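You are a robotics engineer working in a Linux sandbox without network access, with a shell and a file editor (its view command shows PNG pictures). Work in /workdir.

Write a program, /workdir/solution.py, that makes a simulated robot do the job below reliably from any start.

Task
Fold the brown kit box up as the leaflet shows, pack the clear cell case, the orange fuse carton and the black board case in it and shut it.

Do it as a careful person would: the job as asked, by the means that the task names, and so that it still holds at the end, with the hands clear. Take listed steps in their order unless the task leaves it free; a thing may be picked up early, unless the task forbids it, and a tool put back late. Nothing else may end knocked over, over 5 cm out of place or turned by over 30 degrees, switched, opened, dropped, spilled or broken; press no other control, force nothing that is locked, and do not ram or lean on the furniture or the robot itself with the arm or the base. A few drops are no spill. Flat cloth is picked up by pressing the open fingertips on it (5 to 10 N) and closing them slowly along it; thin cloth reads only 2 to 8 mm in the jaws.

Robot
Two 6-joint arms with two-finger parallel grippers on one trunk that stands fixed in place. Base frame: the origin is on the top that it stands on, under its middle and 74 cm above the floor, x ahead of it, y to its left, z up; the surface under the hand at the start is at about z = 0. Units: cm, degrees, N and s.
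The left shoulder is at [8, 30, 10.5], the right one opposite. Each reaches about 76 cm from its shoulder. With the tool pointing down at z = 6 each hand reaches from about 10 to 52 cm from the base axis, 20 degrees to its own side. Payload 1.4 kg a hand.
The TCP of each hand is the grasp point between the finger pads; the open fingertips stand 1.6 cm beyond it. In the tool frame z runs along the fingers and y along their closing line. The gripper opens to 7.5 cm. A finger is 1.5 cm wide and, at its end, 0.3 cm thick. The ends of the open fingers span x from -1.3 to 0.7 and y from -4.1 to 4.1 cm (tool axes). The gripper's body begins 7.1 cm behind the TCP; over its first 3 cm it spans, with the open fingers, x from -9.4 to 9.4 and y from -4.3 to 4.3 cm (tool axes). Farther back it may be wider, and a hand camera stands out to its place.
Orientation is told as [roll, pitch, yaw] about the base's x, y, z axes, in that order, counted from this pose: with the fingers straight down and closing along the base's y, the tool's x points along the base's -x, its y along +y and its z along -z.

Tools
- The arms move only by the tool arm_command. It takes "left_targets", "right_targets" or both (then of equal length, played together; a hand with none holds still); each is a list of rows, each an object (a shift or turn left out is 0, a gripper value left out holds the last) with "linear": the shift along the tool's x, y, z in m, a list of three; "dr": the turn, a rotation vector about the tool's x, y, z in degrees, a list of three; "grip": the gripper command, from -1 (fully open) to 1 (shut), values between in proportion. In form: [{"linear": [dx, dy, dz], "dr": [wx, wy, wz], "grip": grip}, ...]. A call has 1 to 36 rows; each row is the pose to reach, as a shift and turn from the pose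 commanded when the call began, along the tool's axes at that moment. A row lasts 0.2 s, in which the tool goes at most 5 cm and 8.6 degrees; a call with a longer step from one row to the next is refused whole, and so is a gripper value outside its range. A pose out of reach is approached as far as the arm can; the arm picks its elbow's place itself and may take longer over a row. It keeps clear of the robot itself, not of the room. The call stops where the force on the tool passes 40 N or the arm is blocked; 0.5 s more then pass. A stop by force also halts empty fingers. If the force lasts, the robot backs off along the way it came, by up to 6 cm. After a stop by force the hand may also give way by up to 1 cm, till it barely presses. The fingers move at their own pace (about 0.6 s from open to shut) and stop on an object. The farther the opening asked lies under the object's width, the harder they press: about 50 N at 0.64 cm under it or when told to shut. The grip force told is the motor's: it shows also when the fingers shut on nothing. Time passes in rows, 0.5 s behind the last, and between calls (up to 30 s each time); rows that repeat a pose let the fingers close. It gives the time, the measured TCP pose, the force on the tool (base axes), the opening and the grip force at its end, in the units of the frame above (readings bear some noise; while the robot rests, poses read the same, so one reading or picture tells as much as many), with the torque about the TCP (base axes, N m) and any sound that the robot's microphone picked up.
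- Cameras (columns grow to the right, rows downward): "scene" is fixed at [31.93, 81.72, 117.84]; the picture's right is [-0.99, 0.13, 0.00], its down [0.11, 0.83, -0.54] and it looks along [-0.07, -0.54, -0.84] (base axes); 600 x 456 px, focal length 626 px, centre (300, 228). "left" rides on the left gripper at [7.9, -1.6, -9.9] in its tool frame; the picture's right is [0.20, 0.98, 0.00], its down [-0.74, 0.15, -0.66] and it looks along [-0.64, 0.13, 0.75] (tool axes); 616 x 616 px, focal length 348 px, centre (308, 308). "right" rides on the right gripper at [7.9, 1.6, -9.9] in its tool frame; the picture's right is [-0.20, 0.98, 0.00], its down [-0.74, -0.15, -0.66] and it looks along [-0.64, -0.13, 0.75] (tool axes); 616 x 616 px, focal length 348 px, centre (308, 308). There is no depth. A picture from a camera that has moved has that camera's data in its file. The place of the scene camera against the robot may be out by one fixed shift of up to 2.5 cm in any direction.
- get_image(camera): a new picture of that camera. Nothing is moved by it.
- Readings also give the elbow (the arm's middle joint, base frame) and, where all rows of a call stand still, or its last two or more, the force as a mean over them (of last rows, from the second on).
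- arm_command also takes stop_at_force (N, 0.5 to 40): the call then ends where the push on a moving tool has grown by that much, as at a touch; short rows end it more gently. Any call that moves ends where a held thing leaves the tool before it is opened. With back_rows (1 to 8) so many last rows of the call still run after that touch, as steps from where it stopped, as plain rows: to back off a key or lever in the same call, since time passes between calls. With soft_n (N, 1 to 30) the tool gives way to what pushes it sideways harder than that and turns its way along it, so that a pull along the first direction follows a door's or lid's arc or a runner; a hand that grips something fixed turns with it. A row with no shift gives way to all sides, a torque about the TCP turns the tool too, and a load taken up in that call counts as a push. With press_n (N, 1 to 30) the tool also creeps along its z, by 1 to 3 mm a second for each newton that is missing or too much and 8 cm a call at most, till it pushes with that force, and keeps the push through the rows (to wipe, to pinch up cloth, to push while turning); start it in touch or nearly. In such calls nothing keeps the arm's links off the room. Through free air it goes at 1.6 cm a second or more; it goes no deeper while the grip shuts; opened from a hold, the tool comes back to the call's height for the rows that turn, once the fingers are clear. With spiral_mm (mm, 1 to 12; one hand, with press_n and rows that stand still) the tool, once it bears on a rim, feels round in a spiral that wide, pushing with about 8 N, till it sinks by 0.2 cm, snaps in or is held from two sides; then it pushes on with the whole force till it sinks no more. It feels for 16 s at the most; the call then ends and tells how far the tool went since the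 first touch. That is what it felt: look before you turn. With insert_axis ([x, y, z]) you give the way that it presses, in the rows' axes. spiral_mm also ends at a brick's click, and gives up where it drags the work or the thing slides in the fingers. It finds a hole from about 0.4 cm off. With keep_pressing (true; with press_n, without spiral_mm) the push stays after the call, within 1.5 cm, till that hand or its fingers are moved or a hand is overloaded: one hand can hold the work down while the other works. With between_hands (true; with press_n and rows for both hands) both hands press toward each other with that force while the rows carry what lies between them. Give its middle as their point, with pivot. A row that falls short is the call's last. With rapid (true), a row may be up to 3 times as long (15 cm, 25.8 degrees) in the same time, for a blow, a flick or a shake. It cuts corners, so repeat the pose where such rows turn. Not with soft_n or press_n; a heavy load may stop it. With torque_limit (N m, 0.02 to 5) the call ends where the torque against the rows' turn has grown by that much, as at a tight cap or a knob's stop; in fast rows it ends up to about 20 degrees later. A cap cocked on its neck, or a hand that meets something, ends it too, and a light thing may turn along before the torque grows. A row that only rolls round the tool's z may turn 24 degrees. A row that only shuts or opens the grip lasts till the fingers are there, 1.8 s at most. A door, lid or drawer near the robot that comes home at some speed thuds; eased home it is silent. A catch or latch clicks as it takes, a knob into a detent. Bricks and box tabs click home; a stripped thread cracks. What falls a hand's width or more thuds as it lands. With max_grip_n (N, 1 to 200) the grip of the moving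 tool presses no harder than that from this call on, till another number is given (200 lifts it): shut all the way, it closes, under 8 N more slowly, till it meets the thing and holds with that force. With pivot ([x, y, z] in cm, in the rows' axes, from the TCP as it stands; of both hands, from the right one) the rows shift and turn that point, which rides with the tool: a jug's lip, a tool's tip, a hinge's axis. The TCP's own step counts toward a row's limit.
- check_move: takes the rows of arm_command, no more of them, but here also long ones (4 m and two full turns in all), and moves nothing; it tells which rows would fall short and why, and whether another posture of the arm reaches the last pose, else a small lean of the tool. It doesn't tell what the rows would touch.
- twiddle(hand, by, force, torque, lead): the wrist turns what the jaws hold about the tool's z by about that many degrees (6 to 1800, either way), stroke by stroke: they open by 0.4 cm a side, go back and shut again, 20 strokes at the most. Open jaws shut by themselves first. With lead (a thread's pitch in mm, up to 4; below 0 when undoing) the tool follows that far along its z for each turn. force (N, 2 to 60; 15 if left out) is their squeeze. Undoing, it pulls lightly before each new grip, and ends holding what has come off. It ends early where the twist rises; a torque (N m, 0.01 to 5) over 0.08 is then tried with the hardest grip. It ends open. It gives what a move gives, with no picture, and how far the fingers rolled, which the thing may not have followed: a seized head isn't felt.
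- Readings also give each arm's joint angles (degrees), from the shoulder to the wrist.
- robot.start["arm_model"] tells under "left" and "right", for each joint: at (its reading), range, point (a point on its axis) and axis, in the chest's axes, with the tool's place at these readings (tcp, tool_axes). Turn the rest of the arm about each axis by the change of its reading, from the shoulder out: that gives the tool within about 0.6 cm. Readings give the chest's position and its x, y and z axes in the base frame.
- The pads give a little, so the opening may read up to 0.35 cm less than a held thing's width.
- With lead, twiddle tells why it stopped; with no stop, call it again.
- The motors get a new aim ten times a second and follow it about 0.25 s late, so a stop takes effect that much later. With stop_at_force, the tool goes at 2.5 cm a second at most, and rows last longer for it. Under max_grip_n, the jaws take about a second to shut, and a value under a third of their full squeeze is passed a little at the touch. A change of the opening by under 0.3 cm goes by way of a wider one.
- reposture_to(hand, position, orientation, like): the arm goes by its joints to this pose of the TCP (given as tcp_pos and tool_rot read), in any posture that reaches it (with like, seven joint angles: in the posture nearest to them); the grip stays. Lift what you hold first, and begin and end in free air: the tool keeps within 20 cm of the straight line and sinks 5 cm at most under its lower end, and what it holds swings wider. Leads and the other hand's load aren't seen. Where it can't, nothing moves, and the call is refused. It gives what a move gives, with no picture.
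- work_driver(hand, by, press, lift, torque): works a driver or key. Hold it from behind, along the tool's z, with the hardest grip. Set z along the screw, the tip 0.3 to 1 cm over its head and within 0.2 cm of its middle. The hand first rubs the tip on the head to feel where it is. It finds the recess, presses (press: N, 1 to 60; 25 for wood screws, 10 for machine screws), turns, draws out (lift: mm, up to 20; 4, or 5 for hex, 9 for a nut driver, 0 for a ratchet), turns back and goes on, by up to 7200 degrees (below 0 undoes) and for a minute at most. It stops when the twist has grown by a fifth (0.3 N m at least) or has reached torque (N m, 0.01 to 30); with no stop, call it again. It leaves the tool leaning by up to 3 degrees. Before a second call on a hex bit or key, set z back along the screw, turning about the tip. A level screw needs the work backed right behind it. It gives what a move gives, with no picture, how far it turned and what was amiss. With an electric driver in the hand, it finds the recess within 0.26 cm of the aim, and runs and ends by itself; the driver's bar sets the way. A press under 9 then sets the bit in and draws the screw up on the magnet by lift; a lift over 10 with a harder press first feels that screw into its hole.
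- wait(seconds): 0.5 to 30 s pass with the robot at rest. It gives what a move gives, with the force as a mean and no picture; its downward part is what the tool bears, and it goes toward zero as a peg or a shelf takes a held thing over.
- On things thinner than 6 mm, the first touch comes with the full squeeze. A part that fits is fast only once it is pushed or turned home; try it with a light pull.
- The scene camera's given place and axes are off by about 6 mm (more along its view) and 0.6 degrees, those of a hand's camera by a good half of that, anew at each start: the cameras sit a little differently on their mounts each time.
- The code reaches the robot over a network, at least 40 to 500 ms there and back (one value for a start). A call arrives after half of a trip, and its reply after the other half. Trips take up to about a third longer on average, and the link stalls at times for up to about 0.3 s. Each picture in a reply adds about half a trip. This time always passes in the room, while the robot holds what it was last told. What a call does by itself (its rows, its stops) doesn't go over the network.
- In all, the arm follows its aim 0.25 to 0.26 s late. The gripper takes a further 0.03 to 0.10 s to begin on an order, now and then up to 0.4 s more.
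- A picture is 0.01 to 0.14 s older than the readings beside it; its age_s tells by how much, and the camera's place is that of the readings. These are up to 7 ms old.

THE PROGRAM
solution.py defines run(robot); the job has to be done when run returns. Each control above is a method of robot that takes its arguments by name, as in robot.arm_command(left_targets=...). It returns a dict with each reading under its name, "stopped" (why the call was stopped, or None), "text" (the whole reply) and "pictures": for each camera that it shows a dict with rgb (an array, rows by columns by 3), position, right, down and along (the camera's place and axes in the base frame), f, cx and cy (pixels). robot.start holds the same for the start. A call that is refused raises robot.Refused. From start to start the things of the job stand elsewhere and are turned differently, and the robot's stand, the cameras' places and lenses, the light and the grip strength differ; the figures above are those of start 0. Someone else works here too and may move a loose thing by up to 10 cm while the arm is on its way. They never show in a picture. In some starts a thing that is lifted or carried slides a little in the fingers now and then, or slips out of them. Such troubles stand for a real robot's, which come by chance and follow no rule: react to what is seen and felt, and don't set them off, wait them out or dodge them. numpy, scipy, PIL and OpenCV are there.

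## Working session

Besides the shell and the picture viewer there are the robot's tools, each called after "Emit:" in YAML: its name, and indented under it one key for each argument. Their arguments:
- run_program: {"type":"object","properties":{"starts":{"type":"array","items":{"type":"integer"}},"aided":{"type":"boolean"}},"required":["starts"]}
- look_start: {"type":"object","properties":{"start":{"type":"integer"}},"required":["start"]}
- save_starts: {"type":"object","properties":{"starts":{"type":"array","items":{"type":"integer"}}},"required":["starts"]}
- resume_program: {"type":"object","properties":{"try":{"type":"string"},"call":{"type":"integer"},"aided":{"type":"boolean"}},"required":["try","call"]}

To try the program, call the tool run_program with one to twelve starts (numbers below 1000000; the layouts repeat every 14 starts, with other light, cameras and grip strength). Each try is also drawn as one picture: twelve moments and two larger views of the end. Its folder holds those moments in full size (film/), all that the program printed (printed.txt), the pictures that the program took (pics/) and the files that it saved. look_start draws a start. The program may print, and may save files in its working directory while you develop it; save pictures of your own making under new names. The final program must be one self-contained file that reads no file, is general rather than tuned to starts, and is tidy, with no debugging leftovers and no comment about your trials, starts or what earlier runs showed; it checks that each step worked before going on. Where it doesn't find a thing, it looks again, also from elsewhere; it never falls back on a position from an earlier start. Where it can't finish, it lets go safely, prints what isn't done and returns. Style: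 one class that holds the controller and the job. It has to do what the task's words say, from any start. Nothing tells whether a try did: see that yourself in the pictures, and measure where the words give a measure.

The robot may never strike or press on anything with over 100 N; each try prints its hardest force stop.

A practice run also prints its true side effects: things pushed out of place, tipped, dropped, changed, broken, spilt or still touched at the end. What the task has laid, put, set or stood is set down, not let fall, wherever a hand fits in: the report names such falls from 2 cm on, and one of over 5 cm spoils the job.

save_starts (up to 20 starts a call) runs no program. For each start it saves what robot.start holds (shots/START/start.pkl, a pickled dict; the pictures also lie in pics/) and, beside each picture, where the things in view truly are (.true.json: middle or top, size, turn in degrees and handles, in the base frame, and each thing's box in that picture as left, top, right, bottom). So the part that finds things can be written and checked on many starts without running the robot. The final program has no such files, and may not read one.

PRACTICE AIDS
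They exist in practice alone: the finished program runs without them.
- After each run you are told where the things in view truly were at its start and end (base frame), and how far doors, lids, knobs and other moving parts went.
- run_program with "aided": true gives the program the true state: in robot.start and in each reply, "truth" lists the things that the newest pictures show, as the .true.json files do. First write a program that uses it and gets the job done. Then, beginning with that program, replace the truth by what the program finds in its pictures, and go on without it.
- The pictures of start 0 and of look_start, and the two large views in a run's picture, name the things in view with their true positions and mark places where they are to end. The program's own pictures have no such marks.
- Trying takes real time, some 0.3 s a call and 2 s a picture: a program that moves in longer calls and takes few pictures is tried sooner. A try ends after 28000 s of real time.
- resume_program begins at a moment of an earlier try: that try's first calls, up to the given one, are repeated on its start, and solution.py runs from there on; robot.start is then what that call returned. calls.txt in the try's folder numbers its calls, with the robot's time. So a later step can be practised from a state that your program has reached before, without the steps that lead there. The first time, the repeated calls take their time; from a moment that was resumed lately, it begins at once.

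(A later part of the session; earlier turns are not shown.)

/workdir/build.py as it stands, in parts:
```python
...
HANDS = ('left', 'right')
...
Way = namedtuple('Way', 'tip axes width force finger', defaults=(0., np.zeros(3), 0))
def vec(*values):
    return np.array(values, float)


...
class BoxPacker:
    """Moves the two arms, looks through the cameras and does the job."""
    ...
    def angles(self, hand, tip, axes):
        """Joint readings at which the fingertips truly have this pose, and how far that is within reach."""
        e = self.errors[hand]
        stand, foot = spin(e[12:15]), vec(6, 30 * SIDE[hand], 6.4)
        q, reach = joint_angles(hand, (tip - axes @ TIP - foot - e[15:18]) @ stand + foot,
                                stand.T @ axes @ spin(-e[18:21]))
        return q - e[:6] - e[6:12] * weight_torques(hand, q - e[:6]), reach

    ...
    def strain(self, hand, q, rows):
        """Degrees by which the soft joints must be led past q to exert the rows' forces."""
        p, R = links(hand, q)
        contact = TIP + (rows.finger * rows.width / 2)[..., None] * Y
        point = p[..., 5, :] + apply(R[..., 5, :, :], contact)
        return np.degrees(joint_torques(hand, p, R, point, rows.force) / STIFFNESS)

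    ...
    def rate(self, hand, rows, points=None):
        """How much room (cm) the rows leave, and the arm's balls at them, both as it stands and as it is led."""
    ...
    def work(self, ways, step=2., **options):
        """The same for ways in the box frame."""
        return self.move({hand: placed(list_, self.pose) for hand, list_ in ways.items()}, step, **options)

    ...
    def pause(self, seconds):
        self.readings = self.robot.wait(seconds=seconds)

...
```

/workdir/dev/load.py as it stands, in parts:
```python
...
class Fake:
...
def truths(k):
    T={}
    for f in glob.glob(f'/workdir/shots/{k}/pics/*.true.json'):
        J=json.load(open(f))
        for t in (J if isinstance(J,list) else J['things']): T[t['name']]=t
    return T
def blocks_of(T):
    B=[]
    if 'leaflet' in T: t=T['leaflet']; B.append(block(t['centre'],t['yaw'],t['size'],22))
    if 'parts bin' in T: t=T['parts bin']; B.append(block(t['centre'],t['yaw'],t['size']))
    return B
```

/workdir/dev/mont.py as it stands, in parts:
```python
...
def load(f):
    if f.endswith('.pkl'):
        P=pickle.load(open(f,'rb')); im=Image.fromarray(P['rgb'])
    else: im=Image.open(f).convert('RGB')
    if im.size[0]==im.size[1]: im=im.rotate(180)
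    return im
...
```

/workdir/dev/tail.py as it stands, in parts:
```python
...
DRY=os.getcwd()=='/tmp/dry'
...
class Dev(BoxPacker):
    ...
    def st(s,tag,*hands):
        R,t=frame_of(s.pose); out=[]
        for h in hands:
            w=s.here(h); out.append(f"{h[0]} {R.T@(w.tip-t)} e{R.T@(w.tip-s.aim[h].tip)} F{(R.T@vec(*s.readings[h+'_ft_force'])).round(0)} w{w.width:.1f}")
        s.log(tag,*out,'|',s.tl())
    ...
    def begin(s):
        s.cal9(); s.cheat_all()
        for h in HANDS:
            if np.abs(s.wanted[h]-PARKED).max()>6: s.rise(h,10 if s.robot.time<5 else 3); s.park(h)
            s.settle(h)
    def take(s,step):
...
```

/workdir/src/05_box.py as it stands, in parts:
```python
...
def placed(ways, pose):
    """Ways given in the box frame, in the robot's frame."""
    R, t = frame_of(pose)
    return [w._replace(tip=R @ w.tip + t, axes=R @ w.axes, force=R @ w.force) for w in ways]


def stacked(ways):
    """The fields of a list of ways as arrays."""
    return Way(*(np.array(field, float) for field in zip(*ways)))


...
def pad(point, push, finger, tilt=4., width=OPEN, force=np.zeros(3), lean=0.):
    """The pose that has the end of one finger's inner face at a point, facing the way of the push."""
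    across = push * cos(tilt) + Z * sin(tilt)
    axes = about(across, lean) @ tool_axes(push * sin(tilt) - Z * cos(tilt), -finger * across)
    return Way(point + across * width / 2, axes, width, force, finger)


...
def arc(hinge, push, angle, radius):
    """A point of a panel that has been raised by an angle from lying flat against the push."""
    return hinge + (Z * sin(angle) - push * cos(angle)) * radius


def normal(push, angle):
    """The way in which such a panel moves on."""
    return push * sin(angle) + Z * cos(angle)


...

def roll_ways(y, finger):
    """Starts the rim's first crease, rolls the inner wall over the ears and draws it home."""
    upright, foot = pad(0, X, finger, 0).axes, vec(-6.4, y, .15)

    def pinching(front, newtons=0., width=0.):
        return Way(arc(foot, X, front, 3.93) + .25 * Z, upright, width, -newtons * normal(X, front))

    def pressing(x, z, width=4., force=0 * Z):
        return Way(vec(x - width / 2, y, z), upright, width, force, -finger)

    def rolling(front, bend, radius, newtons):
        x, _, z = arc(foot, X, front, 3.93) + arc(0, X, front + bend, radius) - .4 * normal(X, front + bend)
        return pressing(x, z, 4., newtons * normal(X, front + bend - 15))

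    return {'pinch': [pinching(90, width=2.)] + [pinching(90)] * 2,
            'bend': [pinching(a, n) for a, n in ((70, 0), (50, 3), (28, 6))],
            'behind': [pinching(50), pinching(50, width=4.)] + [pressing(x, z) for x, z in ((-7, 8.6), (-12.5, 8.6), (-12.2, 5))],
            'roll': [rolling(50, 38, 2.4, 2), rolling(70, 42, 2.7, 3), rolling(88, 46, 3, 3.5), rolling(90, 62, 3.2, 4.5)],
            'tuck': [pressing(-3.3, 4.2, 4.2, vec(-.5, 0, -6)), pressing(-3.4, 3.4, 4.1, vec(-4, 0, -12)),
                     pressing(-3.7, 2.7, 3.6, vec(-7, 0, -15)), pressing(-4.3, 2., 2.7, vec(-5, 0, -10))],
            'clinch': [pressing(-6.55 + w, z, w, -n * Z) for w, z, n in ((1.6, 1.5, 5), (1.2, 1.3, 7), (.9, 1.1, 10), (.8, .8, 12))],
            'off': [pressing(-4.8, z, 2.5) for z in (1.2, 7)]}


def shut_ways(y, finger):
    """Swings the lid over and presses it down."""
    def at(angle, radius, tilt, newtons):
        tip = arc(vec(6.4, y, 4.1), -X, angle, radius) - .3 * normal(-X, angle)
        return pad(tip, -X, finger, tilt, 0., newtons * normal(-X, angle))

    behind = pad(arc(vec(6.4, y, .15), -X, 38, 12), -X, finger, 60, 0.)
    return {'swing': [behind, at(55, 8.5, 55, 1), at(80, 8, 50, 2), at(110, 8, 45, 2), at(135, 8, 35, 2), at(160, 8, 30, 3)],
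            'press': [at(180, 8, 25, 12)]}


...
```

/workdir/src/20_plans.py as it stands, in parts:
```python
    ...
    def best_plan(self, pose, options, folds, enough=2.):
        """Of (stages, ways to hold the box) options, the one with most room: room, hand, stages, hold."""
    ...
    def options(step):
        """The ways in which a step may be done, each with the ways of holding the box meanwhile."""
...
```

```bash
cd /workdir; cat src/40_shift.py dev/tail.py exp/e8.py exp/e6.py dev/build.sh dev/dry.py dev/load.py dev/st.py dev/scan.py
```

```text
    # ------------------------------------------------------------ moving the box and the things about
    def table_room(self, shape, poses, points):
        """Least gap, at each pose, between a thing's points and the trunk, the arms' bases, fixed things and points."""
        world = shape @ inverse(about(Z, poses[:, 2])) + (poses * vec(1, 1, 0))[:, None]
        gap = np.hypot(world[..., 0], world[..., 1]) - 5.5
        bases = np.hypot(world[..., 0] - 6, np.maximum(np.abs(np.abs(world[..., 1]) - 30) - 6, 0)) - 4.5
        gap = np.where(shape[:, 2] > .8, np.minimum(gap, bases), gap)
        for normals, offsets in self.blocks:
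            gap = np.minimum(gap, (world @ normals.T - offsets).max(-1))
        gap = gap.min(1)
        if len(points):
            gap = np.minimum(gap, gaps(world, np.zeros(len(shape)), points, np.zeros(len(points))) - .7)
        return gap

    def box_route(self, goal):
        """Poses that take the box to a goal with as much room as can be had on a short way."""
        shape, start = box_points((0, 0, 0), self.folds)[::2], self.pose
        things = self.obstacles('box') * vec(1, 1, 0)
        ends = self.table_room(shape, np.array([start, goal]), things)
        turn, best = wrap(goal[2] - start[2]), (-np.inf, None)
        for attempt in range(300):
            end = vec(goal[0], goal[1], start[2] + turn - (360 * np.sign(turn) if abs(turn) > 130 and attempt % 2 else 0))
            stops = [start + (end - start) * self.random.random() + self.random.normal(size=3) * vec(6, 6, 15)
                     for _ in range(0 if attempt < 2 else 1 + attempt % 3 // 2)]
            poses = glide([start, *sorted(stops, key=lambda p: abs(p[2] - start[2])), end], 5)
            gone = np.arange(len(poses))
            needed = np.minimum(2.5, np.minimum(ends[0] + .2 * gone, ends[1] + .2 * gone[::-1]))
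            score = 25 * min((self.table_room(shape, poses[::2], things) - needed[::2]).min(), 0) - len(poses)
            if score > best[0]:
                best = score, poses
            if attempt == 1 and best[0] == -len(best[1]):
                break
        return best[1]

    def box_grips(self):
        """Ways to take hold of the box: a standing side between the jaws, or else two fingertips on flat card."""
        standing = [SIDE[hand] for hand in HANDS if self.folds.get(hand + ' side', 0) > 55]
        if standing:
            return [Way(vec(0, 9.3 * side, 1.7), about(Y, lean) @ tool_axes(-Z, closing * Y), 3.5)
                    for side in standing for closing in (1, -1) for lean in (0, 20, -20, 35, -35)]
        places = [(vec(x, y, CARD), X) for x, y in ((0, 11), (0, -11), (17, 10.2), (17, -10.2))]
        places += [(vec(x, 0, CARD), Y) for x in (-12.7, -8.3, 8.3, 23.5)]
        return [Way(place, about(line, lean) @ tool_axes(-Z, closing * line), OPEN, -12 * Z)
                for place, line in places for closing in (1, -1) for lean in (0, 20, -20)]

    def shift_box(self, goal):
        """Slides the box over the table to a pose, taking hold as often as it needs."""
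        for _ in range(12):
            if np.linalg.norm((self.pose - goal)[:2]) < 1.2 and abs(wrap(self.pose[2] - goal[2])) < 3.5:
                return
            poses, best = self.box_route(goal), (0, None, None, None)
            for hand in HANDS:
                for grip in self.box_grips():
                    room = self.rate(hand, riding(grip, poses))[0]
                    room[0] = min(room[0], self.rate(hand, riding(grip._replace(tip=grip.tip + 5 * Z), poses[:1]))[0][0])
                    count = np.argmin(np.r_[room, 0] > .7)
                    score = count + min(room[:count].min(), 3) / 2 - 10 * (1 + grip.axes[2, 2]) if count > 1 else 0
                    if score > best[0]:
                        best = score, hand, grip, poses[:count]
            if best[1] is None:
                raise Trouble('no hand can move the box')
            self.slide(*best[1:])
        raise Trouble('the box does not get to its place')

    def slide(self, hand, grip, poses):
        pinch = not grip.force.any()
        above = grip._replace(tip=grip.tip + 5 * Z, force=0 * Z)
        self.clear_away(OTHER[hand])
        self.travel(hand, placed([above], self.pose)[0])
        if not self.box_is_there(hand):
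            return
        held = grip._replace(width=0.) if pinch else grip
        self.work({hand: [grip._replace(force=0 * Z), held, held]}, 1.5, max_grip_n=30)
        poses = poses - poses[0] + self.pose
        for first in range(0, len(poses) - 1, 5):
            ways = [placed([held], pose)[0] for pose in poses[first:first + 6]]
            pull = 0 if pinch else 4
            ways = [way._replace(force=way.force + pull * (way.tip - last.tip) / max(np.linalg.norm(way.tip - last.tip), .5))
                    for last, way in zip(ways, ways[1:])]
            moved = self.move({hand: ways + [ways[-1]._replace(force=held.force)]}, 1.5)
            self.pose = expected = poses[first:first + 6][-1]
            self.find_box(hand)
            if not moved or np.linalg.norm((self.pose - expected)[:2]) > 2 or abs(wrap(self.pose[2] - expected[2])) > 6:
                break
        now = self.aim[hand]._replace(width=grip.width, force=0 * Z)
        self.move({hand: [now, now, now._replace(tip=now.tip + 5 * Z)]})
        self.find_box(hand)

    def carry_plan(self, name, goal):
        """The hand, the grip and the poses on the way that take a thing to a goal, or None."""
        start, size, best = self.items[name], ITEMS[name].size, (.5, None)
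        points = self.obstacles(name)
        tall, shape = points[points[:, 2] > 5], item_points(name, (0, 0, 0)) + 4 * Z
        for attempt in range(60):
            stop = (start + goal) / 2 + self.random.normal(size=3) * (attempt > 0) * (5 + attempt / 4)
            for turn in wrap(goal[2] - start[2]) + vec(0, 180, -180):
                stop[2] = start[2] + turn / 2
                poses = glide([start, stop, vec(goal[0], goal[1], start[2] + turn)], 0, 3, 8)
                if self.table_room(shape, poses, tall).min() < 1:
                    continue
                for hand in HANDS:
                    for closing in (1, -1):
                        for lean in (0, 15, -15, 28, -28):
                            grip = Way(Z * max(.8, size[2] - 1.6), about(Y, lean) @ tool_axes(-Z, closing * Y), size[1])
                            room = self.rate(hand, riding(grip, poses[[0, -1]]), tall)[0].min()
                            if room > best[0]:
                                room = min(room, self.rate(hand, riding(grip._replace(tip=grip.tip + 5.5 * Z), poses), tall)[0].min())
                            score = min(room, 2) - abs(lean) / 60 - len(poses) / 200
                            if score > best[0]:
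                                best = score, (hand, grip, poses)
            if best[0] > 1 - attempt / 40 and best[1]:
                break
        return best[1]

    def carry(self, name, goal, floor=0., spread_=3.):
        """Picks a thing up and sets it down at a goal; tells whether it was still in the jaws there."""
        plan = self.carry_plan(name, goal)
        if plan is None:
            raise Trouble(f'no hand can carry the {name}')
        hand, grip, poses = plan

        def at(pose, height, width):
            return placed([grip._replace(tip=grip.tip + height * Z, width=width)], pose)[0]

        self.clear_away(OTHER[hand])
        self.travel(hand, at(poses[0], 5.5, OPEN))
        self.move({hand: [at(poses[0], 0, OPEN)]})
        self.move({hand: [at(poses[0], 0, 0)] * 2}, max_grip_n=25)
        self.move({hand: [at(pose, 5.5, 0) for pose in poses] + [at(poses[-1], floor, 0)]}, 2.5)
        self.move({hand: [at(poses[-1], floor, grip.width + spread_), at(poses[-1], 6, grip.width + spread_)]})
        self.items[name] = poses[-1]

    def clear_away(self, hand):
        if np.abs(self.wanted[hand] - PARKED).max() > 5:
            self.park(hand)


import pickle, time, os
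DRY=os.getcwd()=='/tmp/dry'
np.set_printoptions(precision=1,suppress=True,linewidth=170)
TN={'left side':'left side','right side':'right side','front wall':'front','wall top':'rim','inner wall':'inner','back wall':'back','lid':'lid','lid flap':'flap','left lid wing':'left wing','right lid wing':'right wing',**{f'{a} {b} ear':f'{a} {b} ear' for a in HANDS for b in ('front','back')}}
def short(n): return ''.join(w[0] for w in n.split()).upper() if ' ' in n else n
class Spy:
    def __init__(s,r,g): s.r=r; s.g=g; s.start=r.start; s.Refused=r.Refused; s.n=0; s.truth={}; s.note(r.start)
    def note(s,o):
        s.time=o.get('time_s',getattr(s,'time',0))
        for t in o.get('truth') or []: s.truth[t['name']]=t
    def __getattr__(s,k):
        def f(**kw):
            s.n+=1; o=getattr(s.r,k)(**kw); s.note(o)
            if k in('arm_command','wait','reposture_to'):
                extra=[l for l in o['text'].split('\n') if l and not l.startswith(('time_s','left_','right_','chest','left joints allow','right joints allow'))]
                if extra or o['stopped']: s.g.log('    !',o['stopped'],[e[:200] for e in extra])
            return o
        return f
class Dev(BoxPacker):
    def __init__(s,robot):
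        s.strict=True; s.logf=open('log.txt','w'); super().__init__(Spy(robot,s))
    def log(s,*a): print(f'#{s.robot.n} t{s.robot.time:.0f}',*a,file=s.logf,flush=True)
    def send(s,paths,**kw):
        ok=super().send(paths,**kw)
        if not ok and s.strict: s.log('FAILED',{h:(p[0][0],p[0][-1]) for h,p in paths.items()},s.tl()); raise Trouble('move failed')
        return ok
    def cal9(s):
        for h in HANDS:
            x=pickle.load(open(f'/workdir/dev/cal9_{h}.pkl','rb'))['x']; e=s.errors[h]
            e[:6]=x[:6]; e[6:12]=x[12:18]; e[12:15]=x[30:33]; e[15:18]=x[33:36]/5; e[18:21]=x[24:27]; s.aim[h]=s.here(h)
    def tfolds(s): return {TN[n[14:]]:t['now'] for n,t in s.robot.truth.items() if 'now' in t and n[14:] in TN}
    def tpose(s):
        t=s.robot.truth['brown kit box']; return vec(t['centre'][0],t['centre'][1],wrap(t['yaw']+90))
    def cheat(s,pic=True):
        if pic: s.robot.get_image(camera='scene')
        s.pose=s.tpose(); s.folds=s.tfolds()
    def tl(s):
        t=s.robot.truth.get('brown kit box')
        if not t: return ''
        return s.changed()+f" box{s.tpose()}"+(f" tilt{t['tilt']} z{t['centre'][2]}" if t['tilt'] or t['centre'][2]>.25 else '')
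    def changed(s):
        now=s.tfolds(); old=s.__dict__.setdefault('seen',{}); out=[]
            if abs(v-old.get(k,0))>1.5: out.append(f'{short(k)}={v:.0f}'); old[k]=v
        return ' '.join(out)
    def st(s,tag,*hands):
        R,t=frame_of(s.pose); out=[]
        for h in hands:
            w=s.here(h); out.append(f"{h[0]} {R.T@(w.tip-t)} e{R.T@(w.tip-s.aim[h].tip)} F{(R.T@vec(*s.readings[h+'_ft_force'])).round(0)} w{w.width:.1f}")
        s.log(tag,*out,'|',s.tl())
    def shot(s,c,name):
        P=s.robot.get_image(camera=c)['pictures'][c]; cv2.imwrite(name+'.png',P['rgb'][::-1,::-1,::-1] if c!='scene' else P['rgb'][...,::-1])
    # stand-ins for the eyes
    def cheat_all(s):
        s.cheat(); T=s.robot.truth
        s.items={n:vec(*T[n]['centre'][:2],T[n]['yaw']+90) for n in ITEMS if n in T}
        s.blocks=[block(T[n]['centre'],T[n]['yaw'],T[n]['size'],sl) for n,sl in (('leaflet',22),('parts bin',0)) if n in T]
    def box_is_there(s,hand): return True
    def find_box(s,hand):
        want=s.pose
        if not DRY: s.cheat(False)
        s.log('found',hand,'wanted',want,'is',s.pose)
    def slide(s,hand,grip,poses):
        s.log('slide',hand,grip.tip,grip.axes[:,2],len(poses)); super().slide(hand,grip,poses)
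    def begin(s):
        s.cal9(); s.cheat_all()
        for h in HANDS:
            if np.abs(s.wanted[h]-PARKED).max()>6: s.rise(h,10 if s.robot.time<5 else 3); s.park(h)
            s.settle(h)
    def take(s,step):
        f={k:v for k,v in s.folds.items() if k!=step}
        room,hand,stages,hold=s.best_plan(s.pose,s.options(step),f)
        w=next(iter(stages.values()))[0]; s.log('PLAN',step,round(room,1),hand,'x',w.axes[:,0],w.finger,'hold',hold.tip,hold.axes[:,2])
        o=OTHER[hand]; s.clear_away(hand); s.hold=hold
        if hold is not None:
            up=hold._replace(tip=hold.tip+HOVER,force=0*Z); s.travel(o,placed([up],s.pose)[0])
            s.work({o:[up._replace(tip=hold.tip+Z),hold._replace(force=0*Z),hold._replace(force=hold.force*Z)]},1.2); s.st('hold',o)
        first=next(iter(stages.values()))[0]
        s.travel(hand,placed([first],s.pose)[0])
        return hand,o,stages
    def done(s,hand,**folds):
        s.rise(OTHER[hand],3.5); s.park(hand)
        if DRY: s.folds.update(folds)
        else: s.cheat()
        s.log('DONE',s.tl())
    def slipped(s,h):
        f=s.aim[h].force*vec(1,1,0); return not DRY and (s.here(h).tip-s.aim[h].tip)@unit(f)>2.2
    def prise(s,h,o,S,need=1):
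        for k in range(5):
            s.work({h:S['down']},1.5); s.work({h:S['bite'],o:[s.hold]},.5); s.st('bite',h)
            if not s.slipped(h):
                s.work({h:S['lift']},.2 if k else .12); s.st('lift',h)
                if not s.slipped(h):
                    if k>=need: return True
                    s.pause(2.5)
            s.work({h:S['let go']},1.5); s.st('let go',h)
        raise Trouble('prise')
    def crease(s,h,S,t):
        o=OTHER[h]
        s.work({h:S['sweep'],o:[s.hold._replace(force=s.hold.force*Z)]},.5); s.st('sweep',h); s.pause(t); s.work({h:S['back']},1); s.st('back',h)
    def tip(s,end,angle,t):
        room,h,S,need=s.tip_plan(s.pose,s.folds,end,angle); s.log('TIP',round(room,1),h,S['down'][1].tip,S['down'][1].axes[:,2])
        s.park(OTHER[h],need); s.travel(h,placed(S['down'],s.pose)[0]); s.work({h:S['down'][1:]}); s.work({h:S['tip'][:1]*2},max_grip_n=200); s.st('pinch',h)
        s.work({h:S['tip']}); s.st('tipped',h); s.pause(t); s.work({h:S['tip'][::-1]}); s.st('down',h); s.work({h:S['down'][::-1]}); 
        if not DRY: s.cheat()
        s.log('DONE',s.tl())
def guarded(f):
    def run(robot):
        try: f(robot)
        except Trouble as e: print('TROUBLE',e); open('log.txt','a').write(f'TROUBLE {e}\n')
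    return run
@guarded
def run(robot):
    g=Dev(robot); g.begin()
    if DRY: g.pose=vec(21.4,15.2,90); g.folds={'left side':82,'right side':80,'front':23,**{f'{a} {b} ear':90 for a in HANDS for b in ('front','back')}}; g.items={}
    h,o,S=g.take('front')
    g.work({h:S['under']+S['raise']},1.)
    g.work({h:S['pinch']},max_grip_n=30)
    g.work({h:S['bend']},.7); g.st('bend',h); g.pause(2)
    g.work({h:S['behind']}); g.st('behind',h)
    for w in S['roll']: g.work({h:[w]},.7); g.st('roll',h)
    for w in S['tuck']: g.work({h:[w]},.3); g.st('tuck',h)
    for w in S['clinch']: g.work({h:[w,w]},.5,max_grip_n=25); g.st('clinch',h)
    g.work({h:S['off'][:1]*2}); g.st('open',h); g.pause(2); g.st('open',h)
@guarded
def run(robot):
    g=Dev(robot); g.begin()
    if DRY: g.pose=vec(23.7,12.9,169); g.folds={'left side':82,'right side':80,'left front ear':90,'left back ear':90}; g.items={}
    def ear(step):
        h,o,S=g.take(step); g.work({h:S['down']}); g.crease(h,S,5.5); g.done(h,**{step:90})
        if g.folds[step]<70: raise Trouble('ear')
    g.shift_box(vec(21,15,90))
    ear('right back ear')
    ear('right front ear')
    g.tip(-1,50,3)
    h,o,S=g.take('front')
    g.work({h:S['under']},1.); g.st('under',h)
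    for w in S['raise']: g.work({h:[w]},.5); g.st('raise',h)
    g.pause(2); g.work({h:S['behind']}); g.st('behind',h)
    for k in ('roll','tuck','pinch'):
        for w in S[k]: g.work({h:[w]},.7); g.st(k,h)
    g.pause(2); g.st('pinched',h); g.work({h:S['off']}); g.done(h)
#!/bin/bash
# build.sh [experiment.py]: with an experiment, adds the dev tail
cd /workdir
if [ -n "$1" ]; then cat src/[0-8]*.py dev/tail.py "$1" > solution.py; else cat src/*.py > solution.py; fi
python3 -c "import ast;ast.parse(open('solution.py').read())"
"""dry run of solution.py on a purely kinematic stand-in: python3 dev/dry.py START"""
import sys,os,pickle,json,glob,runpy,numpy as np
from scipy.spatial.transform import Rotation as Rot
D=np.diag([-1.,1,-1])
class Fake:
    class Refused(Exception): pass
    def __init__(s,k):
        s.start=pickle.load(open(f'/workdir/shots/{k}/start.pkl','rb')); s.o={k:v for k,v in s.start.items()}
        T={}
        for f in glob.glob(f'/workdir/shots/{k}/pics/*.true.json'):
            J=json.load(open(f))
            for t in (J if isinstance(J,list) else J['things']): T[t['name']]=t
        s.start['truth']=s.o['truth']=list(T.values()); s.o['stopped']=None; s.o['text']=''; s.dry=True
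    def arm_command(s,**kw):
        for h in ('left','right'):
            rows=kw.get(h+'_targets')
            if not rows: continue
            assert len(rows)<=36
            p=np.array(s.o[h+'_tcp_pos']); R=Rot.from_euler('xyz',s.o[h+'_tool_rot'],degrees=True).as_matrix()@D
            L=np.array([[0,0,0]]+[r['linear'] for r in rows])*100; assert np.linalg.norm(np.diff(L,axis=0),axis=1).max()<5,'step'
            A=Rot.from_rotvec([[0,0,0]]+[r['dr'] for r in rows],degrees=True); assert (A[:-1].inv()*A[1:]).magnitude().max()<np.radians(8.6),'turn'
            s.o[h+'_tcp_pos']=list(p+R@L[-1]); s.o[h+'_tool_rot']=list(Rot.from_matrix(R@A[-1].as_matrix()@D).as_euler('xyz',degrees=True))
            s.o[h+'_gripper_width']=(1-rows[-1]['grip'])*3.75; n=len(rows)
        s.o['time_s']+=.2*n+.5
        return dict(s.o)
    def reposture_to(s,hand,position,orientation,like=None): s.o[hand+'_tcp_pos']=position; s.o[hand+'_tool_rot']=orientation; return dict(s.o)
    def wait(s,seconds): s.o['time_s']+=seconds; return dict(s.o)
    def get_image(s,camera): return dict(s.o)
    def check_move(s,**kw): return dict(s.o)
os.makedirs('/tmp/dry',exist_ok=True); os.chdir('/tmp/dry')
runpy.run_path('/workdir/solution.py')['run'](Fake(int(sys.argv[1])))
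import glob,pickle,json,time,sys
for _f in [None]:
    _src=''.join(open(f).read() for f in sorted(glob.glob('/workdir/src/*.py')))
    exec(compile(_src,'/workdir/build.py','exec')); open('/workdir/build.py','w').write(_src)
np.set_printoptions(precision=2,suppress=True,linewidth=170)
class Fake:
    def __init__(s,k): s.start=pickle.load(open(f'/workdir/shots/{k}/start.pkl','rb'))
def truths(k):
    T={}
    for f in glob.glob(f'/workdir/shots/{k}/pics/*.true.json'):
        J=json.load(open(f))
        for t in (J if isinstance(J,list) else J['things']): T[t['name']]=t
    return T
def blocks_of(T):
    B=[]
    if 'leaflet' in T: t=T['leaflet']; B.append(block(t['centre'],t['yaw'],t['size'],22))
    if 'parts bin' in T: t=T['parts bin']; B.append(block(t['centre'],t['yaw'],t['size']))
    return B
exec(open('/workdir/dev/load.py').read())
g=BoxPacker(Fake(0))
g.blocks=[b for k in (0,3,6,9,10) for b in blocks_of(truths(k))]
S={'left side':80,'right side':80}; Ea={f'{a} {b} ear':80 for a in HANDS for b in ('front','back')}; Fr={'front':90,'rim':90,'inner':90}
steps={'left side':{'right side':80},'right side':{'left side':80},**{e:{**S,**{k:80 for k in Ea if k!=e}} for e in Ea},'front':{**S,**Ea},'back':{**S,**Ea,**Fr},'left wing':{**S,**Ea,**Fr,'right wing':90},'right wing':{**S,**Ea,**Fr,'left wing':90},'flap':{**S,**Ea,**Fr,'left wing':90,'right wing':90},'shut':{}}
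O={s:g.options(s) for s in steps}
def flat_room(pose,f={}):
    P=box_points(pose,f)
    return min(np.hypot(P[:,0],P[:,1]).min()-5.5,*[(P@n.T-o).max(1).min() for n,o in g.blocks])
def ev(pose):
    a,b=flat_room(pose),flat_room(pose,{**S,**Ea,**Fr})
    return [g.best_plan(pose,O[s],f)[:2] if (a if k<7 else b)>0 else (-9,None) for k,(s,f) in enumerate(steps.items())]
if __name__=='__main__':
  t=time.time()
  for pose in [(27,14,-120),(24,16,-105),(24,10,-100),(25,2,-90),(25,10,70)]:
    print(pose,round(flat_room(pose),1),' '.join(f'{(h or "-")[0]}{r:.1f}' for r,h in ev(pose)))
  print(time.time()-t)
import sys
__name__='x'
exec(open('/tmp/st.py').read())
part=int(sys.argv[1]); out={}
poses=[(x,y,a) for a in range(-180,180,15) for x in range(12,37,3) for y in range(-3,31,3)]
poses=[p for p in poses if flat_room(p,{**S,**Ea,**Fr})>0]
print(len(poses),flush=True)
for p in poses[part::2]:
    out[p]=ev(p); pickle.dump(out,open(f'/tmp/scan{part}.pkl','wb'))
```

View /workdir/start0/pics/000_scene.png

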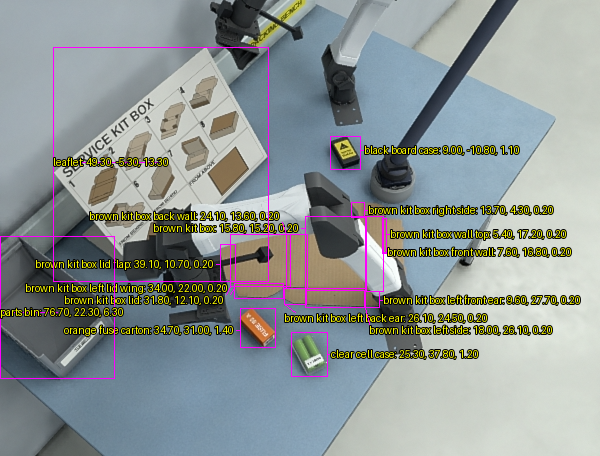

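```bash
cd /workdir; ls runs | tail -12; for r in 044 037; do echo == $r; cat runs/${r}_start9/log.txt | cut -c1-170; done
```

```text
033_start9
034_start9
035_start9
036_start9
037_start9
038_start9
039_start9
040_start9
041_start9
042_start9
043_start9
044_start9
== 044
#5 t542 PLAN front 1.7 right x [ 0. -1.  0.] 1 hold [3.5 0.  0.3] [-0.4  0.2 -0.9]
#7 t551 hold l [ 3.8 -0.  -0. ] e[ 0.3 -0.  -0.3] F[-2.  1. 21.] w0.0 | RS=80 RFE=88 RBE=90 front=23 LFE=91 LBE=89 LS=81 box[21.4 15.2 90. ]
#11 t566 bend r [-10.1   0.5   2.4] e[-0.3 -0.1  0.1] F[3. 1. 4.] w0.3 | front=32 rim=52 inner=6 box[21.4 15.2 90. ]
#13 t573 behind r [-14.1   0.7   5. ] e[0.1 0.1 0. ] F[-4.  2.  1.] w3.9 | front=44 rim=27 inner=1 box[21.4 15.2 90. ]
#14 t574 roll r [-10.7   0.5   6. ] e[ 0.7 -0.1  0.4] F[-7.  1. -0.] w3.9 | front=61 rim=32 box[21.4 15.2 90. ]
#15 t576 roll r [-8.3  0.5  6.5] e[ 0.8 -0.1  0. ] F[-12.   2.  -4.] w3.9 | front=81 box[21.4 15.2 90. ]
#16 t578 roll r [-6.3  0.6  6.4] e[ 0.4  0.  -0.1] F[-9.  1. -1.] w3.9 | RFE=97 front=92 rim=40 inner=5 LFE=97 box[21.4 15.2 90. ]
#17 t579 roll r [-5.7  0.7  5.8] e[ 0.1  0.1 -0.1] F[-9.  1.  1.] w3.9 | RFE=105 rim=50 inner=8 LFE=106 box[21.4 15.2 90. ]
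#18 t580 tuck r [-5.5  0.6  4.9] e[-0.1 -0.   0.7] F[ 3. -1. 11.] w4.1 | RFE=107 rim=59 inner=17 box[21.4 15.2 90. ]
#19 t582 tuck r [-6.   0.4  3.9] e[-0.6 -0.2  0.5] F[ 5. -1. 17.] w4.2 | RFE=104 rim=47 inner=51 LFE=105 box[21.4 15.2 90. ]
#20 t583 tuck r [-7.8  0.6  0.5] e[-2.3 -0.  -2.2] F[ 4. -1.  4.] w3.6 | RS=88 RFE=90 front=90 rim=70 inner=108 LFE=90 LS=88 box[21.4 15.2 90. ]
#21 t585 tuck r [-7.4  0.7  0.4] e[-1.8  0.1 -1.6] F[10. -1.  7.] w2.7 | inner=110 box[21.4 15.1 90. ]
#22 t586 clinch r [-6.   0.6  0.3] e[-0.2  0.  -1.2] F[ 4. -1.  5.] w1.6 | rim=64 inner=105 box[21.4 15.1 90. ]
#23 t588     ! stopped in row 2 (right hand): the held thing left the tool; the commanded pose is now the measured one ['stopped in row 2 (right hand): the held thing lef
#23 t588 FAILED {'right': (array([  73.2,   34.4,   84.7,   66.5,   87.6, -104.5]), array([  73.2,   34.4,   84.7,   66.5,   87.6, -104.5]))} inner=112 box[21.4 15.1 90. 
TROUBLE move failed
== 037
#5 t542 PLAN front 1.7 right x [ 0. -1.  0.] 1 hold [3.5 0.  0.3] [-0.4  0.2 -0.9]
#7 t551 hold l [ 3.8 -0.1  0. ] e[ 0.3 -0.1 -0.3] F[-0.  1. 22.] w0.0 | RS=80 RFE=88 RBE=90 front=23 LFE=91 LBE=89 LS=81 box[21.4 15.2 90. ]
#9 t558 under r [-13.4   0.6   1.1] e[ 0.  -0.   0.1] F[-1. -0.  2.] w4.5 | front=19 box[21.4 15.2 90. ]
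#10 t559 raise r [-11.3   0.4   2.2] e[ 1.1 -0.2  0.9] F[-0.  0.  1.] w4.5 | front=24 box[21.4 15.2 90. ]
#11 t561 raise r [-10.    0.3   4.1] e[ 1.3 -0.3  0.9] F[-4.  1. -3.] w4.5 | front=37 rim=3 inner=2 box[21.4 15.2 90. ]
#12 t562 raise r [-8.6  0.3  5.5] e[ 1.1 -0.3  0.5] F[-6.  0. -2.] w4.5 | front=48 rim=6 inner=5 box[21.4 15.2 90. ]
#13 t564 raise r [-6.   0.3  6.4] e[ 0.5 -0.3  0.1] F[-12.   3.  -4.] w4.5 | front=72 box[21.4 15.2 90. ]
#14 t566 raise r [-3.9  0.3  6.2] e[ 0.4 -0.3  0. ] F[-15.   2.  -5.] w4.5 | RFE=91 front=91 box[21.4 15.2 90. ]
#15 t569 pinch r [-7.   0.5  4.2] e[-0.6 -0.1 -0.2] F[1. 1. 1.] w0.2 | RFE=88 front=83 box[21.4 15.2 90. ]
#16 t572 bend r [-10.5   0.6   0.6] e[-0.2 -0.  -0. ] F[ 2.  1. 10.] w0.2 | front=8 rim=78 inner=6 box[21.4 15.2 90. ]
#17 t576 bent r [-10.5   0.6   0.6] e[-0.2 -0.  -0. ] F[2. 0. 8.] w0.2 |  box[21.4 15.2 90. ]
#18 t579 ease r [-10.    0.5   2. ] e[ 0.  -0.1 -0.1] F[ 4. -0.  0.] w3.6 | front=28 rim=44 inner=1 box[21.4 15.2 90. ]
#19 t581 behind r [-15.    0.7   4.1] e[0.2 0.1 0.1] F[0. 0. 2.] w3.6 |  box[21.4 15.2 90. ]
#20 t582 roll r [-10.6   0.3   5.4] e[ 2.  -0.3  0.8] F[-8.  2. -1.] w3.5 | front=49 rim=54 box[21.4 15.2 90. ]
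#21 t584 roll r [-9.1  0.4  5.9] e[ 1.7 -0.2  0.1] F[-7.  1. -2.] w3.5 | front=64 box[21.4 15.2 90. ]
#22 t585 roll r [-7.5  0.6  6.2] e[ 1.2  0.  -0.1] F[-11.   3.  -2.] w3.5 | front=73 rim=59 inner=3 box[21.4 15.2 90. ]
#23 t587 roll r [-6.2  0.7  5.7] e[ 0.4  0.1 -0.4] F[-12.   1.  -0.] w3.5 | RFE=90 front=84 rim=64 inner=5 box[21.4 15.2 90. ]
#24 t588 roll r [-5.3  0.7  5. ] e[ 0.4  0.1 -0.2] F[-10.   2.   2.] w3.5 | RS=82 RFE=103 front=92 inner=10 LFE=103 box[21.4 15.2 90. ]
#25 t589 roll r [-5.4  0.5  3.9] e[ 0.1 -0.1 -0.1] F[ 1. -1. 10.] w3.6 | RS=88 rim=80 inner=15 LS=88 box[21.4 15.2 90. ]
#26 t590 tuck r [-5.5  0.6  2.1] e[ 0.1  0.  -0.7] F[1. 0. 8.] w3.6 | RS=91 RFE=94 rim=98 inner=33 LFE=94 LS=91 box[21.4 15.2 90. ]
#27 t591 tuck r [-6.   0.6  0.3] e[-0.2 -0.  -0.9] F[ 8. -3. 10.] w3.6 | inner=52 box[21.4 15.2 90. ]
#28 t593 tucked r [-6.   0.6  0.3] e[-0.2 -0.  -0.9] F[ 7. -2.  8.] w3.6 | RFE=91 front=90 LFE=91 box[21.4 15.2 90. ]
#29 t595 clinch r [-6.3  0.6  0.4] e[-0.2 -0.  -0.8] F[ 5. -1. -2.] w0.9 | RS=88 rim=68 inner=112 LS=88 box[21.4 15.2 90. ]
#30 t597 pinched r [-6.3  0.6  0.4] e[-0.2 -0.  -0.8] F[ 4. -1. -2.] w0.9 |  box[21.4 15.2 90. ]
#31 t599 open r [-5.7  0.5  0.6] e[ 0.3 -0.1 -0.6] F[ 0. -1. -1.] w3.6 | RFE=89 front=86 rim=66 inner=80 LFE=89 box[21.4 15.2 90. ]
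```

```bash
cd /workdir
python3 - <<'E'
import re
s=open('src/05_box.py').read()
a=s.index('def roll_ways'); b=s.index('def shut_ways')
s=s[:a]+'''def roll_ways(y, finger):
    """Starts the rim's first crease, rolls the inner wall over the ears and pushes its foot home."""
    upright, foot = pad(0, X, finger, 0).axes, vec(-6.4, y, .15)

    def pinching(front, newtons=0., width=0.):
        return Way(arc(foot, X, front, 3.93) + .25 * Z, upright, width, -newtons * normal(X, front))

    def pressing(x, z, force=0 * Z, tilt=0.):
        return pad(vec(x, y, z), -X, -finger, tilt, 4., force)

    def rolling(front, bend, radius, newtons):
        x, _, z = arc(foot, X, front, 3.93) + arc(0, X, front + bend, radius) - .4 * normal(X, front + bend)
        return pressing(x, z, newtons * normal(X, front + bend - 15))

    return {'pinch': [pinching(90, width=2.)] + [pinching(90)] * 2,
            'bend': [pinching(a, n) for a, n in ((70, 0), (50, 3), (28, 6), (12, 6))],
            'behind': [pinching(45), pinching(45, width=4.)] + [pressing(x, z) for x, z in ((-7, 8), (-12.5, 8), (-12.2, 4.6))],
            'roll': [rolling(50, 48, 2.4, 2), rolling(70, 52, 2.7, 3), rolling(86, 58, 3, 3.5), rolling(90, 70, 3, 4.5)],
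            'tuck': [pressing(-3.6, 4, vec(0, 0, -7)), pressing(-3.7, 3.2, vec(-1.5, 0, -9), 5), pressing(-3.9, 2.5, vec(-3, 0, -7), 10)],
            'home': [pressing(-4.3, 2, vec(-5, 0, -4), 15), pressing(-4.9, 1.6, vec(-7, 0, -3), 15), pressing(-5.55, 1.3, vec(-9, 0, -3), 15),
                     pressing(-5.55, 1.2, vec(-13, 0, -5), 15)],
            'off': [pressing(-4.6, z, tilt=15) for z in (1.3, 7)]}


'''+s[b:]
open('src/05_box.py','w').write(s)
E
cat > exp/e8.py <<'E'
@guarded
def run(robot):
    g=Dev(robot); g.begin()
    if DRY: g.pose=vec(21.4,15.2,90); g.folds={'left side':82,'right side':80,'front':23,**{f'{a} {b} ear':90 for a in HANDS for b in ('front','back')}}; g.items={}
    h,o,S=g.take('front'); g.strict=False
    g.work({h:S['under']+S['raise']},1.)
    g.work({h:S['pinch']},max_grip_n=30)
    g.work({h:S['bend']},.7); g.st('bend',h); g.pause(2)
    g.work({h:S['behind']}); g.st('behind',h)
    for w in S['roll']: g.work({h:[w]},.7); g.st('roll',h)
    for w in S['tuck']: g.work({h:[w]},.3); g.st('tuck',h)
    for w in S['home']: g.work({h:[w,w]},.3); g.st('home',h)
    g.pause(2); g.st('home',h)
    g.work({h:S['off'][:1]*2}); g.st('open',h); g.pause(2); g.st('open',h)
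E
dev/build.sh exp/e8.py; export OMP_NUM_THREADS=1; python3 dev/dry.py 9; head -3 /tmp/dry/log.txt
```

```text
#7 t8 PLAN front -2.8 left x [0. 1. 0.] -1 hold [3.5 0.  0.3] [ 0.4 -0.2 -0.9]
#9 t16 hold r [-3.3  2.9 -8.5] e[-6.8  2.9 -8.8] F[ 1. -1. -0.] w0.0 |  box[  20.9  -14.1 -131. ]
#13 t29 bend l [-10.6  -0.6  -0.1] e[-0.4 -0.  -1.4] F[-0.  1. -1.] w0.0 |  box[  20.9  -14.1 -131. ]
```

Emit:
resume_program:
  try: "035_start9"
  call: 178
  aided: true

```text
start 9: the program ran to its end; ended at 556 s after 8 calls; force stops 0; side effects: kit box is still touched; picture: runs/045_start9/film.png
truly, at the start (base frame, cm): brown kit box middle [20.9, -14.1, 0.2], turned 139.0 degrees; clear cell case middle [0.9, -11.5, 1.2], turned 148.0 degrees; brown kit box inside top [20.8, -14.3, 0.3], turned 139.0 degrees; orange fuse carton middle [20.2, 21.5, 1.4], turned -114.0 degrees; black board case middle [10.8, -47.2, 1.1], turned 38.0 degrees; parts bin middle [53.5, 35.0, 6.3], turned -90.0 degrees; brown kit box left side middle [29.2, -21.5, 0.2], turned to 0.0 degrees (shut 90.0, open 0.0); brown kit box left front ear middle [34.8, -15.1, 0.2], turned to 0.0 degrees (shut 90.0, open 0.0); brown kit box left back ear middle [23.7, -27.7, 0.2], turned to 0.0 degrees (shut 90.0, open 0.0); leaflet middle [54.7, -15.6, 13.3], turned -85.0 degrees; brown kit box left lid wing middle [17.6, -33.2, 0.2], turned to 0.0 degrees (shut 90.0, open 0.0); brown kit box front wall middle [26.4, -7.8, 0.2], turned to -0.0 degrees (shut 90.0, open 0.0); brown kit box back wall middle [15.3, -20.4, 0.2], turned to -0.0 degrees (shut 90.0, open 0.0); brown kit box wall top middle [27.9, -6.1, 0.2], turned to -0.0 degrees (shut 90.0, open 0.0); brown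 kit box inner wall middle [29.4, -4.4, 0.2], turned to 0.0 degrees (shut 90.0, open 0.0); brown kit box lid middle [10.2, -26.3, 0.2], turned to -0.0 degrees (shut 90.0, open 0.0)
truly, at the end (base frame, cm): brown kit box middle [21.4, 15.2, 0.1], turned 0.0 degrees; clear cell case middle [21.6, -48.1, 1.2], turned 30.0 degrees; brown kit box inside top [21.4, 15.4, 0.3], turned 0.0 degrees; orange fuse carton middle [31.6, -42.1, 1.4], turned -180.0 degrees; black board case middle [10.8, -47.2, 1.1], turned 38.0 degrees; brown kit box back wall middle [21.5, 23.6, 0.1], turned to 0.1 degrees (shut 90.0, open 0.0); brown kit box right back ear middle [28.7, 21.2, 2.4], turned to 90.2 degrees (shut 90.0, open 0.0); brown kit box left back ear middle [14.2, 21.3, 2.4], turned to 89.4 degrees (shut 90.0, open 0.0); brown kit box right side middle [30.9, 15.1, 2.1], turned to 80.2 degrees (shut 90.0, open 0.0); brown kit box left side middle [11.9, 15.3, 2.1], turned to 80.8 degrees (shut 90.0, open 0.0); brown kit box front wall middle [21.3, 7.0, 0.9], turned to 23.1 degrees (shut 90.0, open 0.0); brown kit box left front ear middle [14.3, 9.2, 2.5], turned to 91.1 degrees (shut 90.0, open 0.0); brown kit box right front ear middle [28.4, 9.0, 2.5], turned to 87.7 degrees (shut 90.0, open 0.0); brown kit box lid middle [21.5, 31.4, 0.2], turned to 0.5 degrees (shut 90.0, open 0.0); brown kit box wall top middle [21.3, 4.9, 1.8], turned to 1.3 degrees (shut 90.0, open 0.0); brown kit box inner wall middle [21.3, 2.8, 2.8], turned to 0.2 degrees (shut 90.0, open 0.0)
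truly, parts that move: brown kit box left side turns from 90 (shut) to 0 (open) degrees: 0 at the start, 0 to 80.8 on the way, 80.8 at the end; brown kit box left front ear turns from 90 (shut) to 0 (open) degrees: 0 at the start, 0 to 91.1 on the way, 91.1 at the end; brown kit box left back ear turns from 90 (shut) to 0 (open) degrees: 0 at the start, 0 to 89.4 on the way, 89.4 at the end; brown kit box left lid wing turns from 90 (shut) to 0 (open) degrees: 0 at the start, 0 to 0.1 on the way, 0.1 at the end; brown kit box front wall turns from 90 (shut) to 0 (open) degrees: -0 at the start, -0 to 23.3 on the way, 23.1 at the end; brown kit box back wall turns from 90 (shut) to 0 (open) degrees: -0 at the start, -11.7 to 0.1 on the way, 0.1 at the end; brown kit box wall top turns from 90 (shut) to 0 (open) degrees: -0 at the start, -0 to 1.4 on the way, 1.3 at the end; brown kit box inner wall turns from 90 (shut) to 0 (open) degrees: 0 at the start, 0 to 0.2 on the way, 0.2 at the end
TROUBLE move failed
```

```bash
cd /workdir; d=$(ls -d runs/* | tail -1); cut -c1-170 $d/log.txt
```

```text
#5 t542 PLAN front -2.8 left x [0. 1. 0.] -1 hold [3.5 0.  0.3] [ 0.4 -0.2 -0.9]
#7 t551 hold r [ 3.2  0.1 -0. ] e[-0.3  0.1 -0.3] F[ 1. -0. 22.] w0.0 | RS=80 RFE=88 RBE=90 front=23 LFE=91 LBE=89 LS=81 box[21.4 15.2 90. ]
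#8 t556     ! None ["left hand out of reach, approached as far as the arm can: row 22 (row 22: the arm can't take that pose from this posture; short by 1.8 cm and 4.0 deg
#8 t556 FAILED {'left': (array([  4.7, -41.7,  94.1,  67.3,  86.9,  -2.9]), array([59.5, 35.1, 76. , 85.9, 97.8, 60.1]))}  box[21.4 15.2 90. ]
TROUBLE move failed
```

```bash
cd /workdir; cat > dev/why.py <<'E'
exec(open('/workdir/dev/load.py').read())
def mk(k=9):
    g=BoxPacker(Fake(k)); g.blocks=blocks_of(truths(k))
    if k==9:
        for h in HANDS:
            x=pickle.load(open(f'/workdir/dev/cal9_{h}.pkl','rb'))['x']; e=g.errors[h]
            e[:6]=x[:6]; e[6:12]=x[12:18]; e[12:15]=x[30:33]; e[15:18]=x[33:36]/5; e[18:21]=x[24:27]
    return g
def why(g,hand,stages,pose,full=False):
    for k,ws in stages.items():
        rows=stacked(placed(ws,pose)); r,_=g.rate(hand,rows); q=g.angles(hand,rows.tip,rows.axes)[0]; led=q+g.strain(hand,q,rows)
        i=r.argmin(); print(' ',k,r.round(1),'q',q[i].round(0),'led',led[i].round(0))
E
cat > /tmp/a.py <<'E'
exec(open('/workdir/dev/why.py').read())
g=mk(); pose=vec(21.4,15.2,90)
for st,hold in g.options('front'):
    for h in HANDS:
        print(h,next(iter(st.values()))[0].finger); why(g,h,st,pose)
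E
python3 /tmp/a.py
```

```text
left 1
  under [1.8 3.5] q [  73.   26.   89.   83.   93. -108.] led [  73.   26.   89.   83.   93. -108.]
  raise [ 3.   1.9  1.   1.3 -0.8] q [  60.  -11.  125.   66.   87. -120.] led [  60.  -11.  125.   70.   89. -120.]
  pinch [0. 0. 0.] q [  63.   -6.  125.   61.   87. -118.] led [  63.   -6.  125.   61.   87. -118.]
  bend [0.5 0.7 1.  1.2] q [  64.   -3.  123.   60.   87. -116.] led [  64.   -3.  123.   60.   87. -116.]
  behind [1.  1.  0.9 2.3 2.2] q [  65.   -3.  113.   69.   87. -115.] led [  65.   -3.  113.   69.   87. -115.]
  roll [ 1.5  0.8  0.  -0.2] q [  62.   -8.  124.   64.   87. -119.] led [  62.   -8.  125.   67.   88. -118.]
  tuck [-0.3 -0.8 -1.5] q [  58.  -15.  136.   49.   82. -122.] led [  59.  -14.  137.   48.   79. -122.]
  home [-2.  -1.9 -1.7 -2. ] q [  57.  -18.  140.   44.   79. -123.] led [  57.  -18.  140.   40.   76. -124.]
  off [-1.6 -1.7] q [  57.  -20.  130.   57.   79. -123.] led [  57.  -20.  130.   57.   79. -123.]
right 1
  under [2.4 2.4] q [  65.    0.  122.   42.   81. -111.] led [  65.    0.  122.   42.   81. -111.]
  raise [2.4 2.7 3.  3.8 2.8] q [  66.    5.  125.   34.   81. -110.] led [  66.    4.  124.   30.   80. -111.]
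  pinch [4.4 4.4 4.4] q [  73.   31.   80.   73.   89. -105.] led [  73.   31.   80.   73.   89. -105.]
  bend [4.3 4.1 4.  3.9] q [  71.   24.   97.   62.   89. -106.] led [  71.   26.   98.   64.   88. -106.]
  behind [4.1 4.1 3.4 3.1 3.2] q [  69.   13.   97.   74.   89. -109.] led [  69.   13.   97.   74.   89. -109.]
  roll [3.6 3.9 3.8 4. ] q [  71.   21.   92.   71.   89. -107.] led [  71.   20.   91.   68.   88. -107.]
  tuck [ 4.5  2.3 -0.4] q [  74.   43.   63.   86.   91. -103.] led [  74.   45.   65.   89.   90. -103.]
  home [-3.7 -4.  -4.2 -5.8] q [  74.   45.   64.   89.   93. -103.] led [  73.   47.   67.  105.   94. -100.]
  off [-1.  -5.6] q [  75.   49.   44.  105.   93. -103.] led [  75.   49.   44.  105.   93. -103.]
left -1
  under [0.9 3.2] q [59. 34. 76. 85. 98. 60.] led [59. 34. 76. 85. 98. 60.]
  raise [2.2 1.2 0.7 3.2 6.9] q [56. 27. 87. 82. 99. 57.] led [ 56.  27.  87.  86. 101.  56.]
  pinch [8. 8. 8.] q [ 46.   6. 113.  60.  88.  45.] led [ 46.   6. 113.  60.  88.  45.]
  bend [7.8 7.1 5.9 4.9] q [ 51.  14. 110.  54.  88.  50.] led [ 51.  15. 111.  52.  89.  50.]
  behind [6.9 6.8 6.3 5.5 8.1] q [55. 18. 89. 71. 88. 54.] led [55. 18. 89. 71. 88. 54.]
  roll [7.1 6.6 7.1 7.8] q [ 49.   9. 105.  65.  88.  48.] led [ 48.   9. 105.  68.  90.  47.]
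  tuck [7.6 6.7 5.9] q [ 40.   0. 123.  49.  81.  40.] led [ 41.   1. 124.  46.  80.  40.]
  home [5.2 4.8 4.5 4.4] q [ 41.   1. 127.  42.  77.  41.] led [ 42.   1. 125.  30.  69.  44.]
  off [ 4.5 10.1] q [ 39.  -1. 128.  42.  77.  39.] led [ 39.  -1. 128.  42.  77.  39.]
right -1
  under [5.8 2.5] q [ 49.  14. 115.  38.  75.  53.] led [ 49.  14. 115.  38.  75.  53.]
  raise [2.7 4.6 6.4 8.3 1. ] q [61. 45. 52. 85. 88. 64.] led [62. 45. 52. 81. 87. 65.]
  pinch [3.7 3.7 3.7] q [60. 39. 66. 77. 88. 63.] led [60. 39. 66. 77. 88. 63.]
  bend [4.5 4.7 5.3 4.2] q [58. 33. 84. 66. 88. 60.] led [57. 34. 86. 66. 91. 60.]
  behind [5.7 5.7 2.2 4.  6.3] q [58. 33. 68. 82. 88. 61.] led [58. 33. 68. 82. 88. 61.]
  roll [4.7 3.3 2.4 2.5] q [60. 39. 63. 81. 88. 62.] led [60. 40. 62. 77. 88. 63.]
  tuck [ 3.5  1.1 -2.1] q [62. 53. 46. 92. 93. 65.] led [62. 55. 47. 94. 96. 65.]
  home [-6.2 -5.9 -5.8 -7.1] q [62. 55. 46. 95. 95. 65.] led [ 61.  57.  49. 109. 103.  63.]
  off [ -3.5 -10. ] q [ 63.  66.  12. 118.  95.  66.] led [ 63.  66.  12. 118.  95.  66.]
```

```bash
cd /workdir; python3 - <<'E'
s=open('src/05_box.py').read()
s=s.replace("vec(-1.5, 0, -9), 5), pressing(-3.9, 2.5, vec(-3, 0, -7), 10)]","vec(-1.5, 0, -9), 3), pressing(-3.9, 2.5, vec(-3, 0, -7), 6)]")
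s=s.replace("-4), 15)","-4), 8)").replace("-3), 15)","-3), 8)").replace("-5), 15)","-5), 8)").replace("tilt=15) for z in (1.3, 7)","tilt=t) for z, t in ((1.3, 8), (6, 0))")
open('src/05_box.py','w').write(s)
E
cat > /tmp/a.py <<'E'
exec(open('/workdir/dev/why.py').read())
g=mk(); F={'left side':82,'right side':80,**{f'{a} {b} ear':90 for a in HANDS for b in ('front','back')}}
O=g.options('front')
for pose in [(21,9,90),(21,6,90),(21,3,90),(18,6,90),(21,15,70),(21,15,50),(21,15,110),(24,12,135),(24,12,150),(24,12,165)]:
    r,h,st,hold=g.best_plan(vec(*pose),O,F); print(pose,round(r,1),h,st and st['under'][0].finger)
E
python3 /tmp/a.py
```

```text
(21, 9, 90) 0.0 right -1
(21, 6, 90) 1.1 right -1
(21, 3, 90) 1.3 right -1
(18, 6, 90) 0.9 right -1
(21, 15, 70) -2.7 left -1
(21, 15, 50) -2.7 left -1
(21, 15, 110) -1.3 left -1
(24, 12, 135) -9.0 None None
(24, 12, 150) -9.0 None None
(24, 12, 165) -9.0 None None
```

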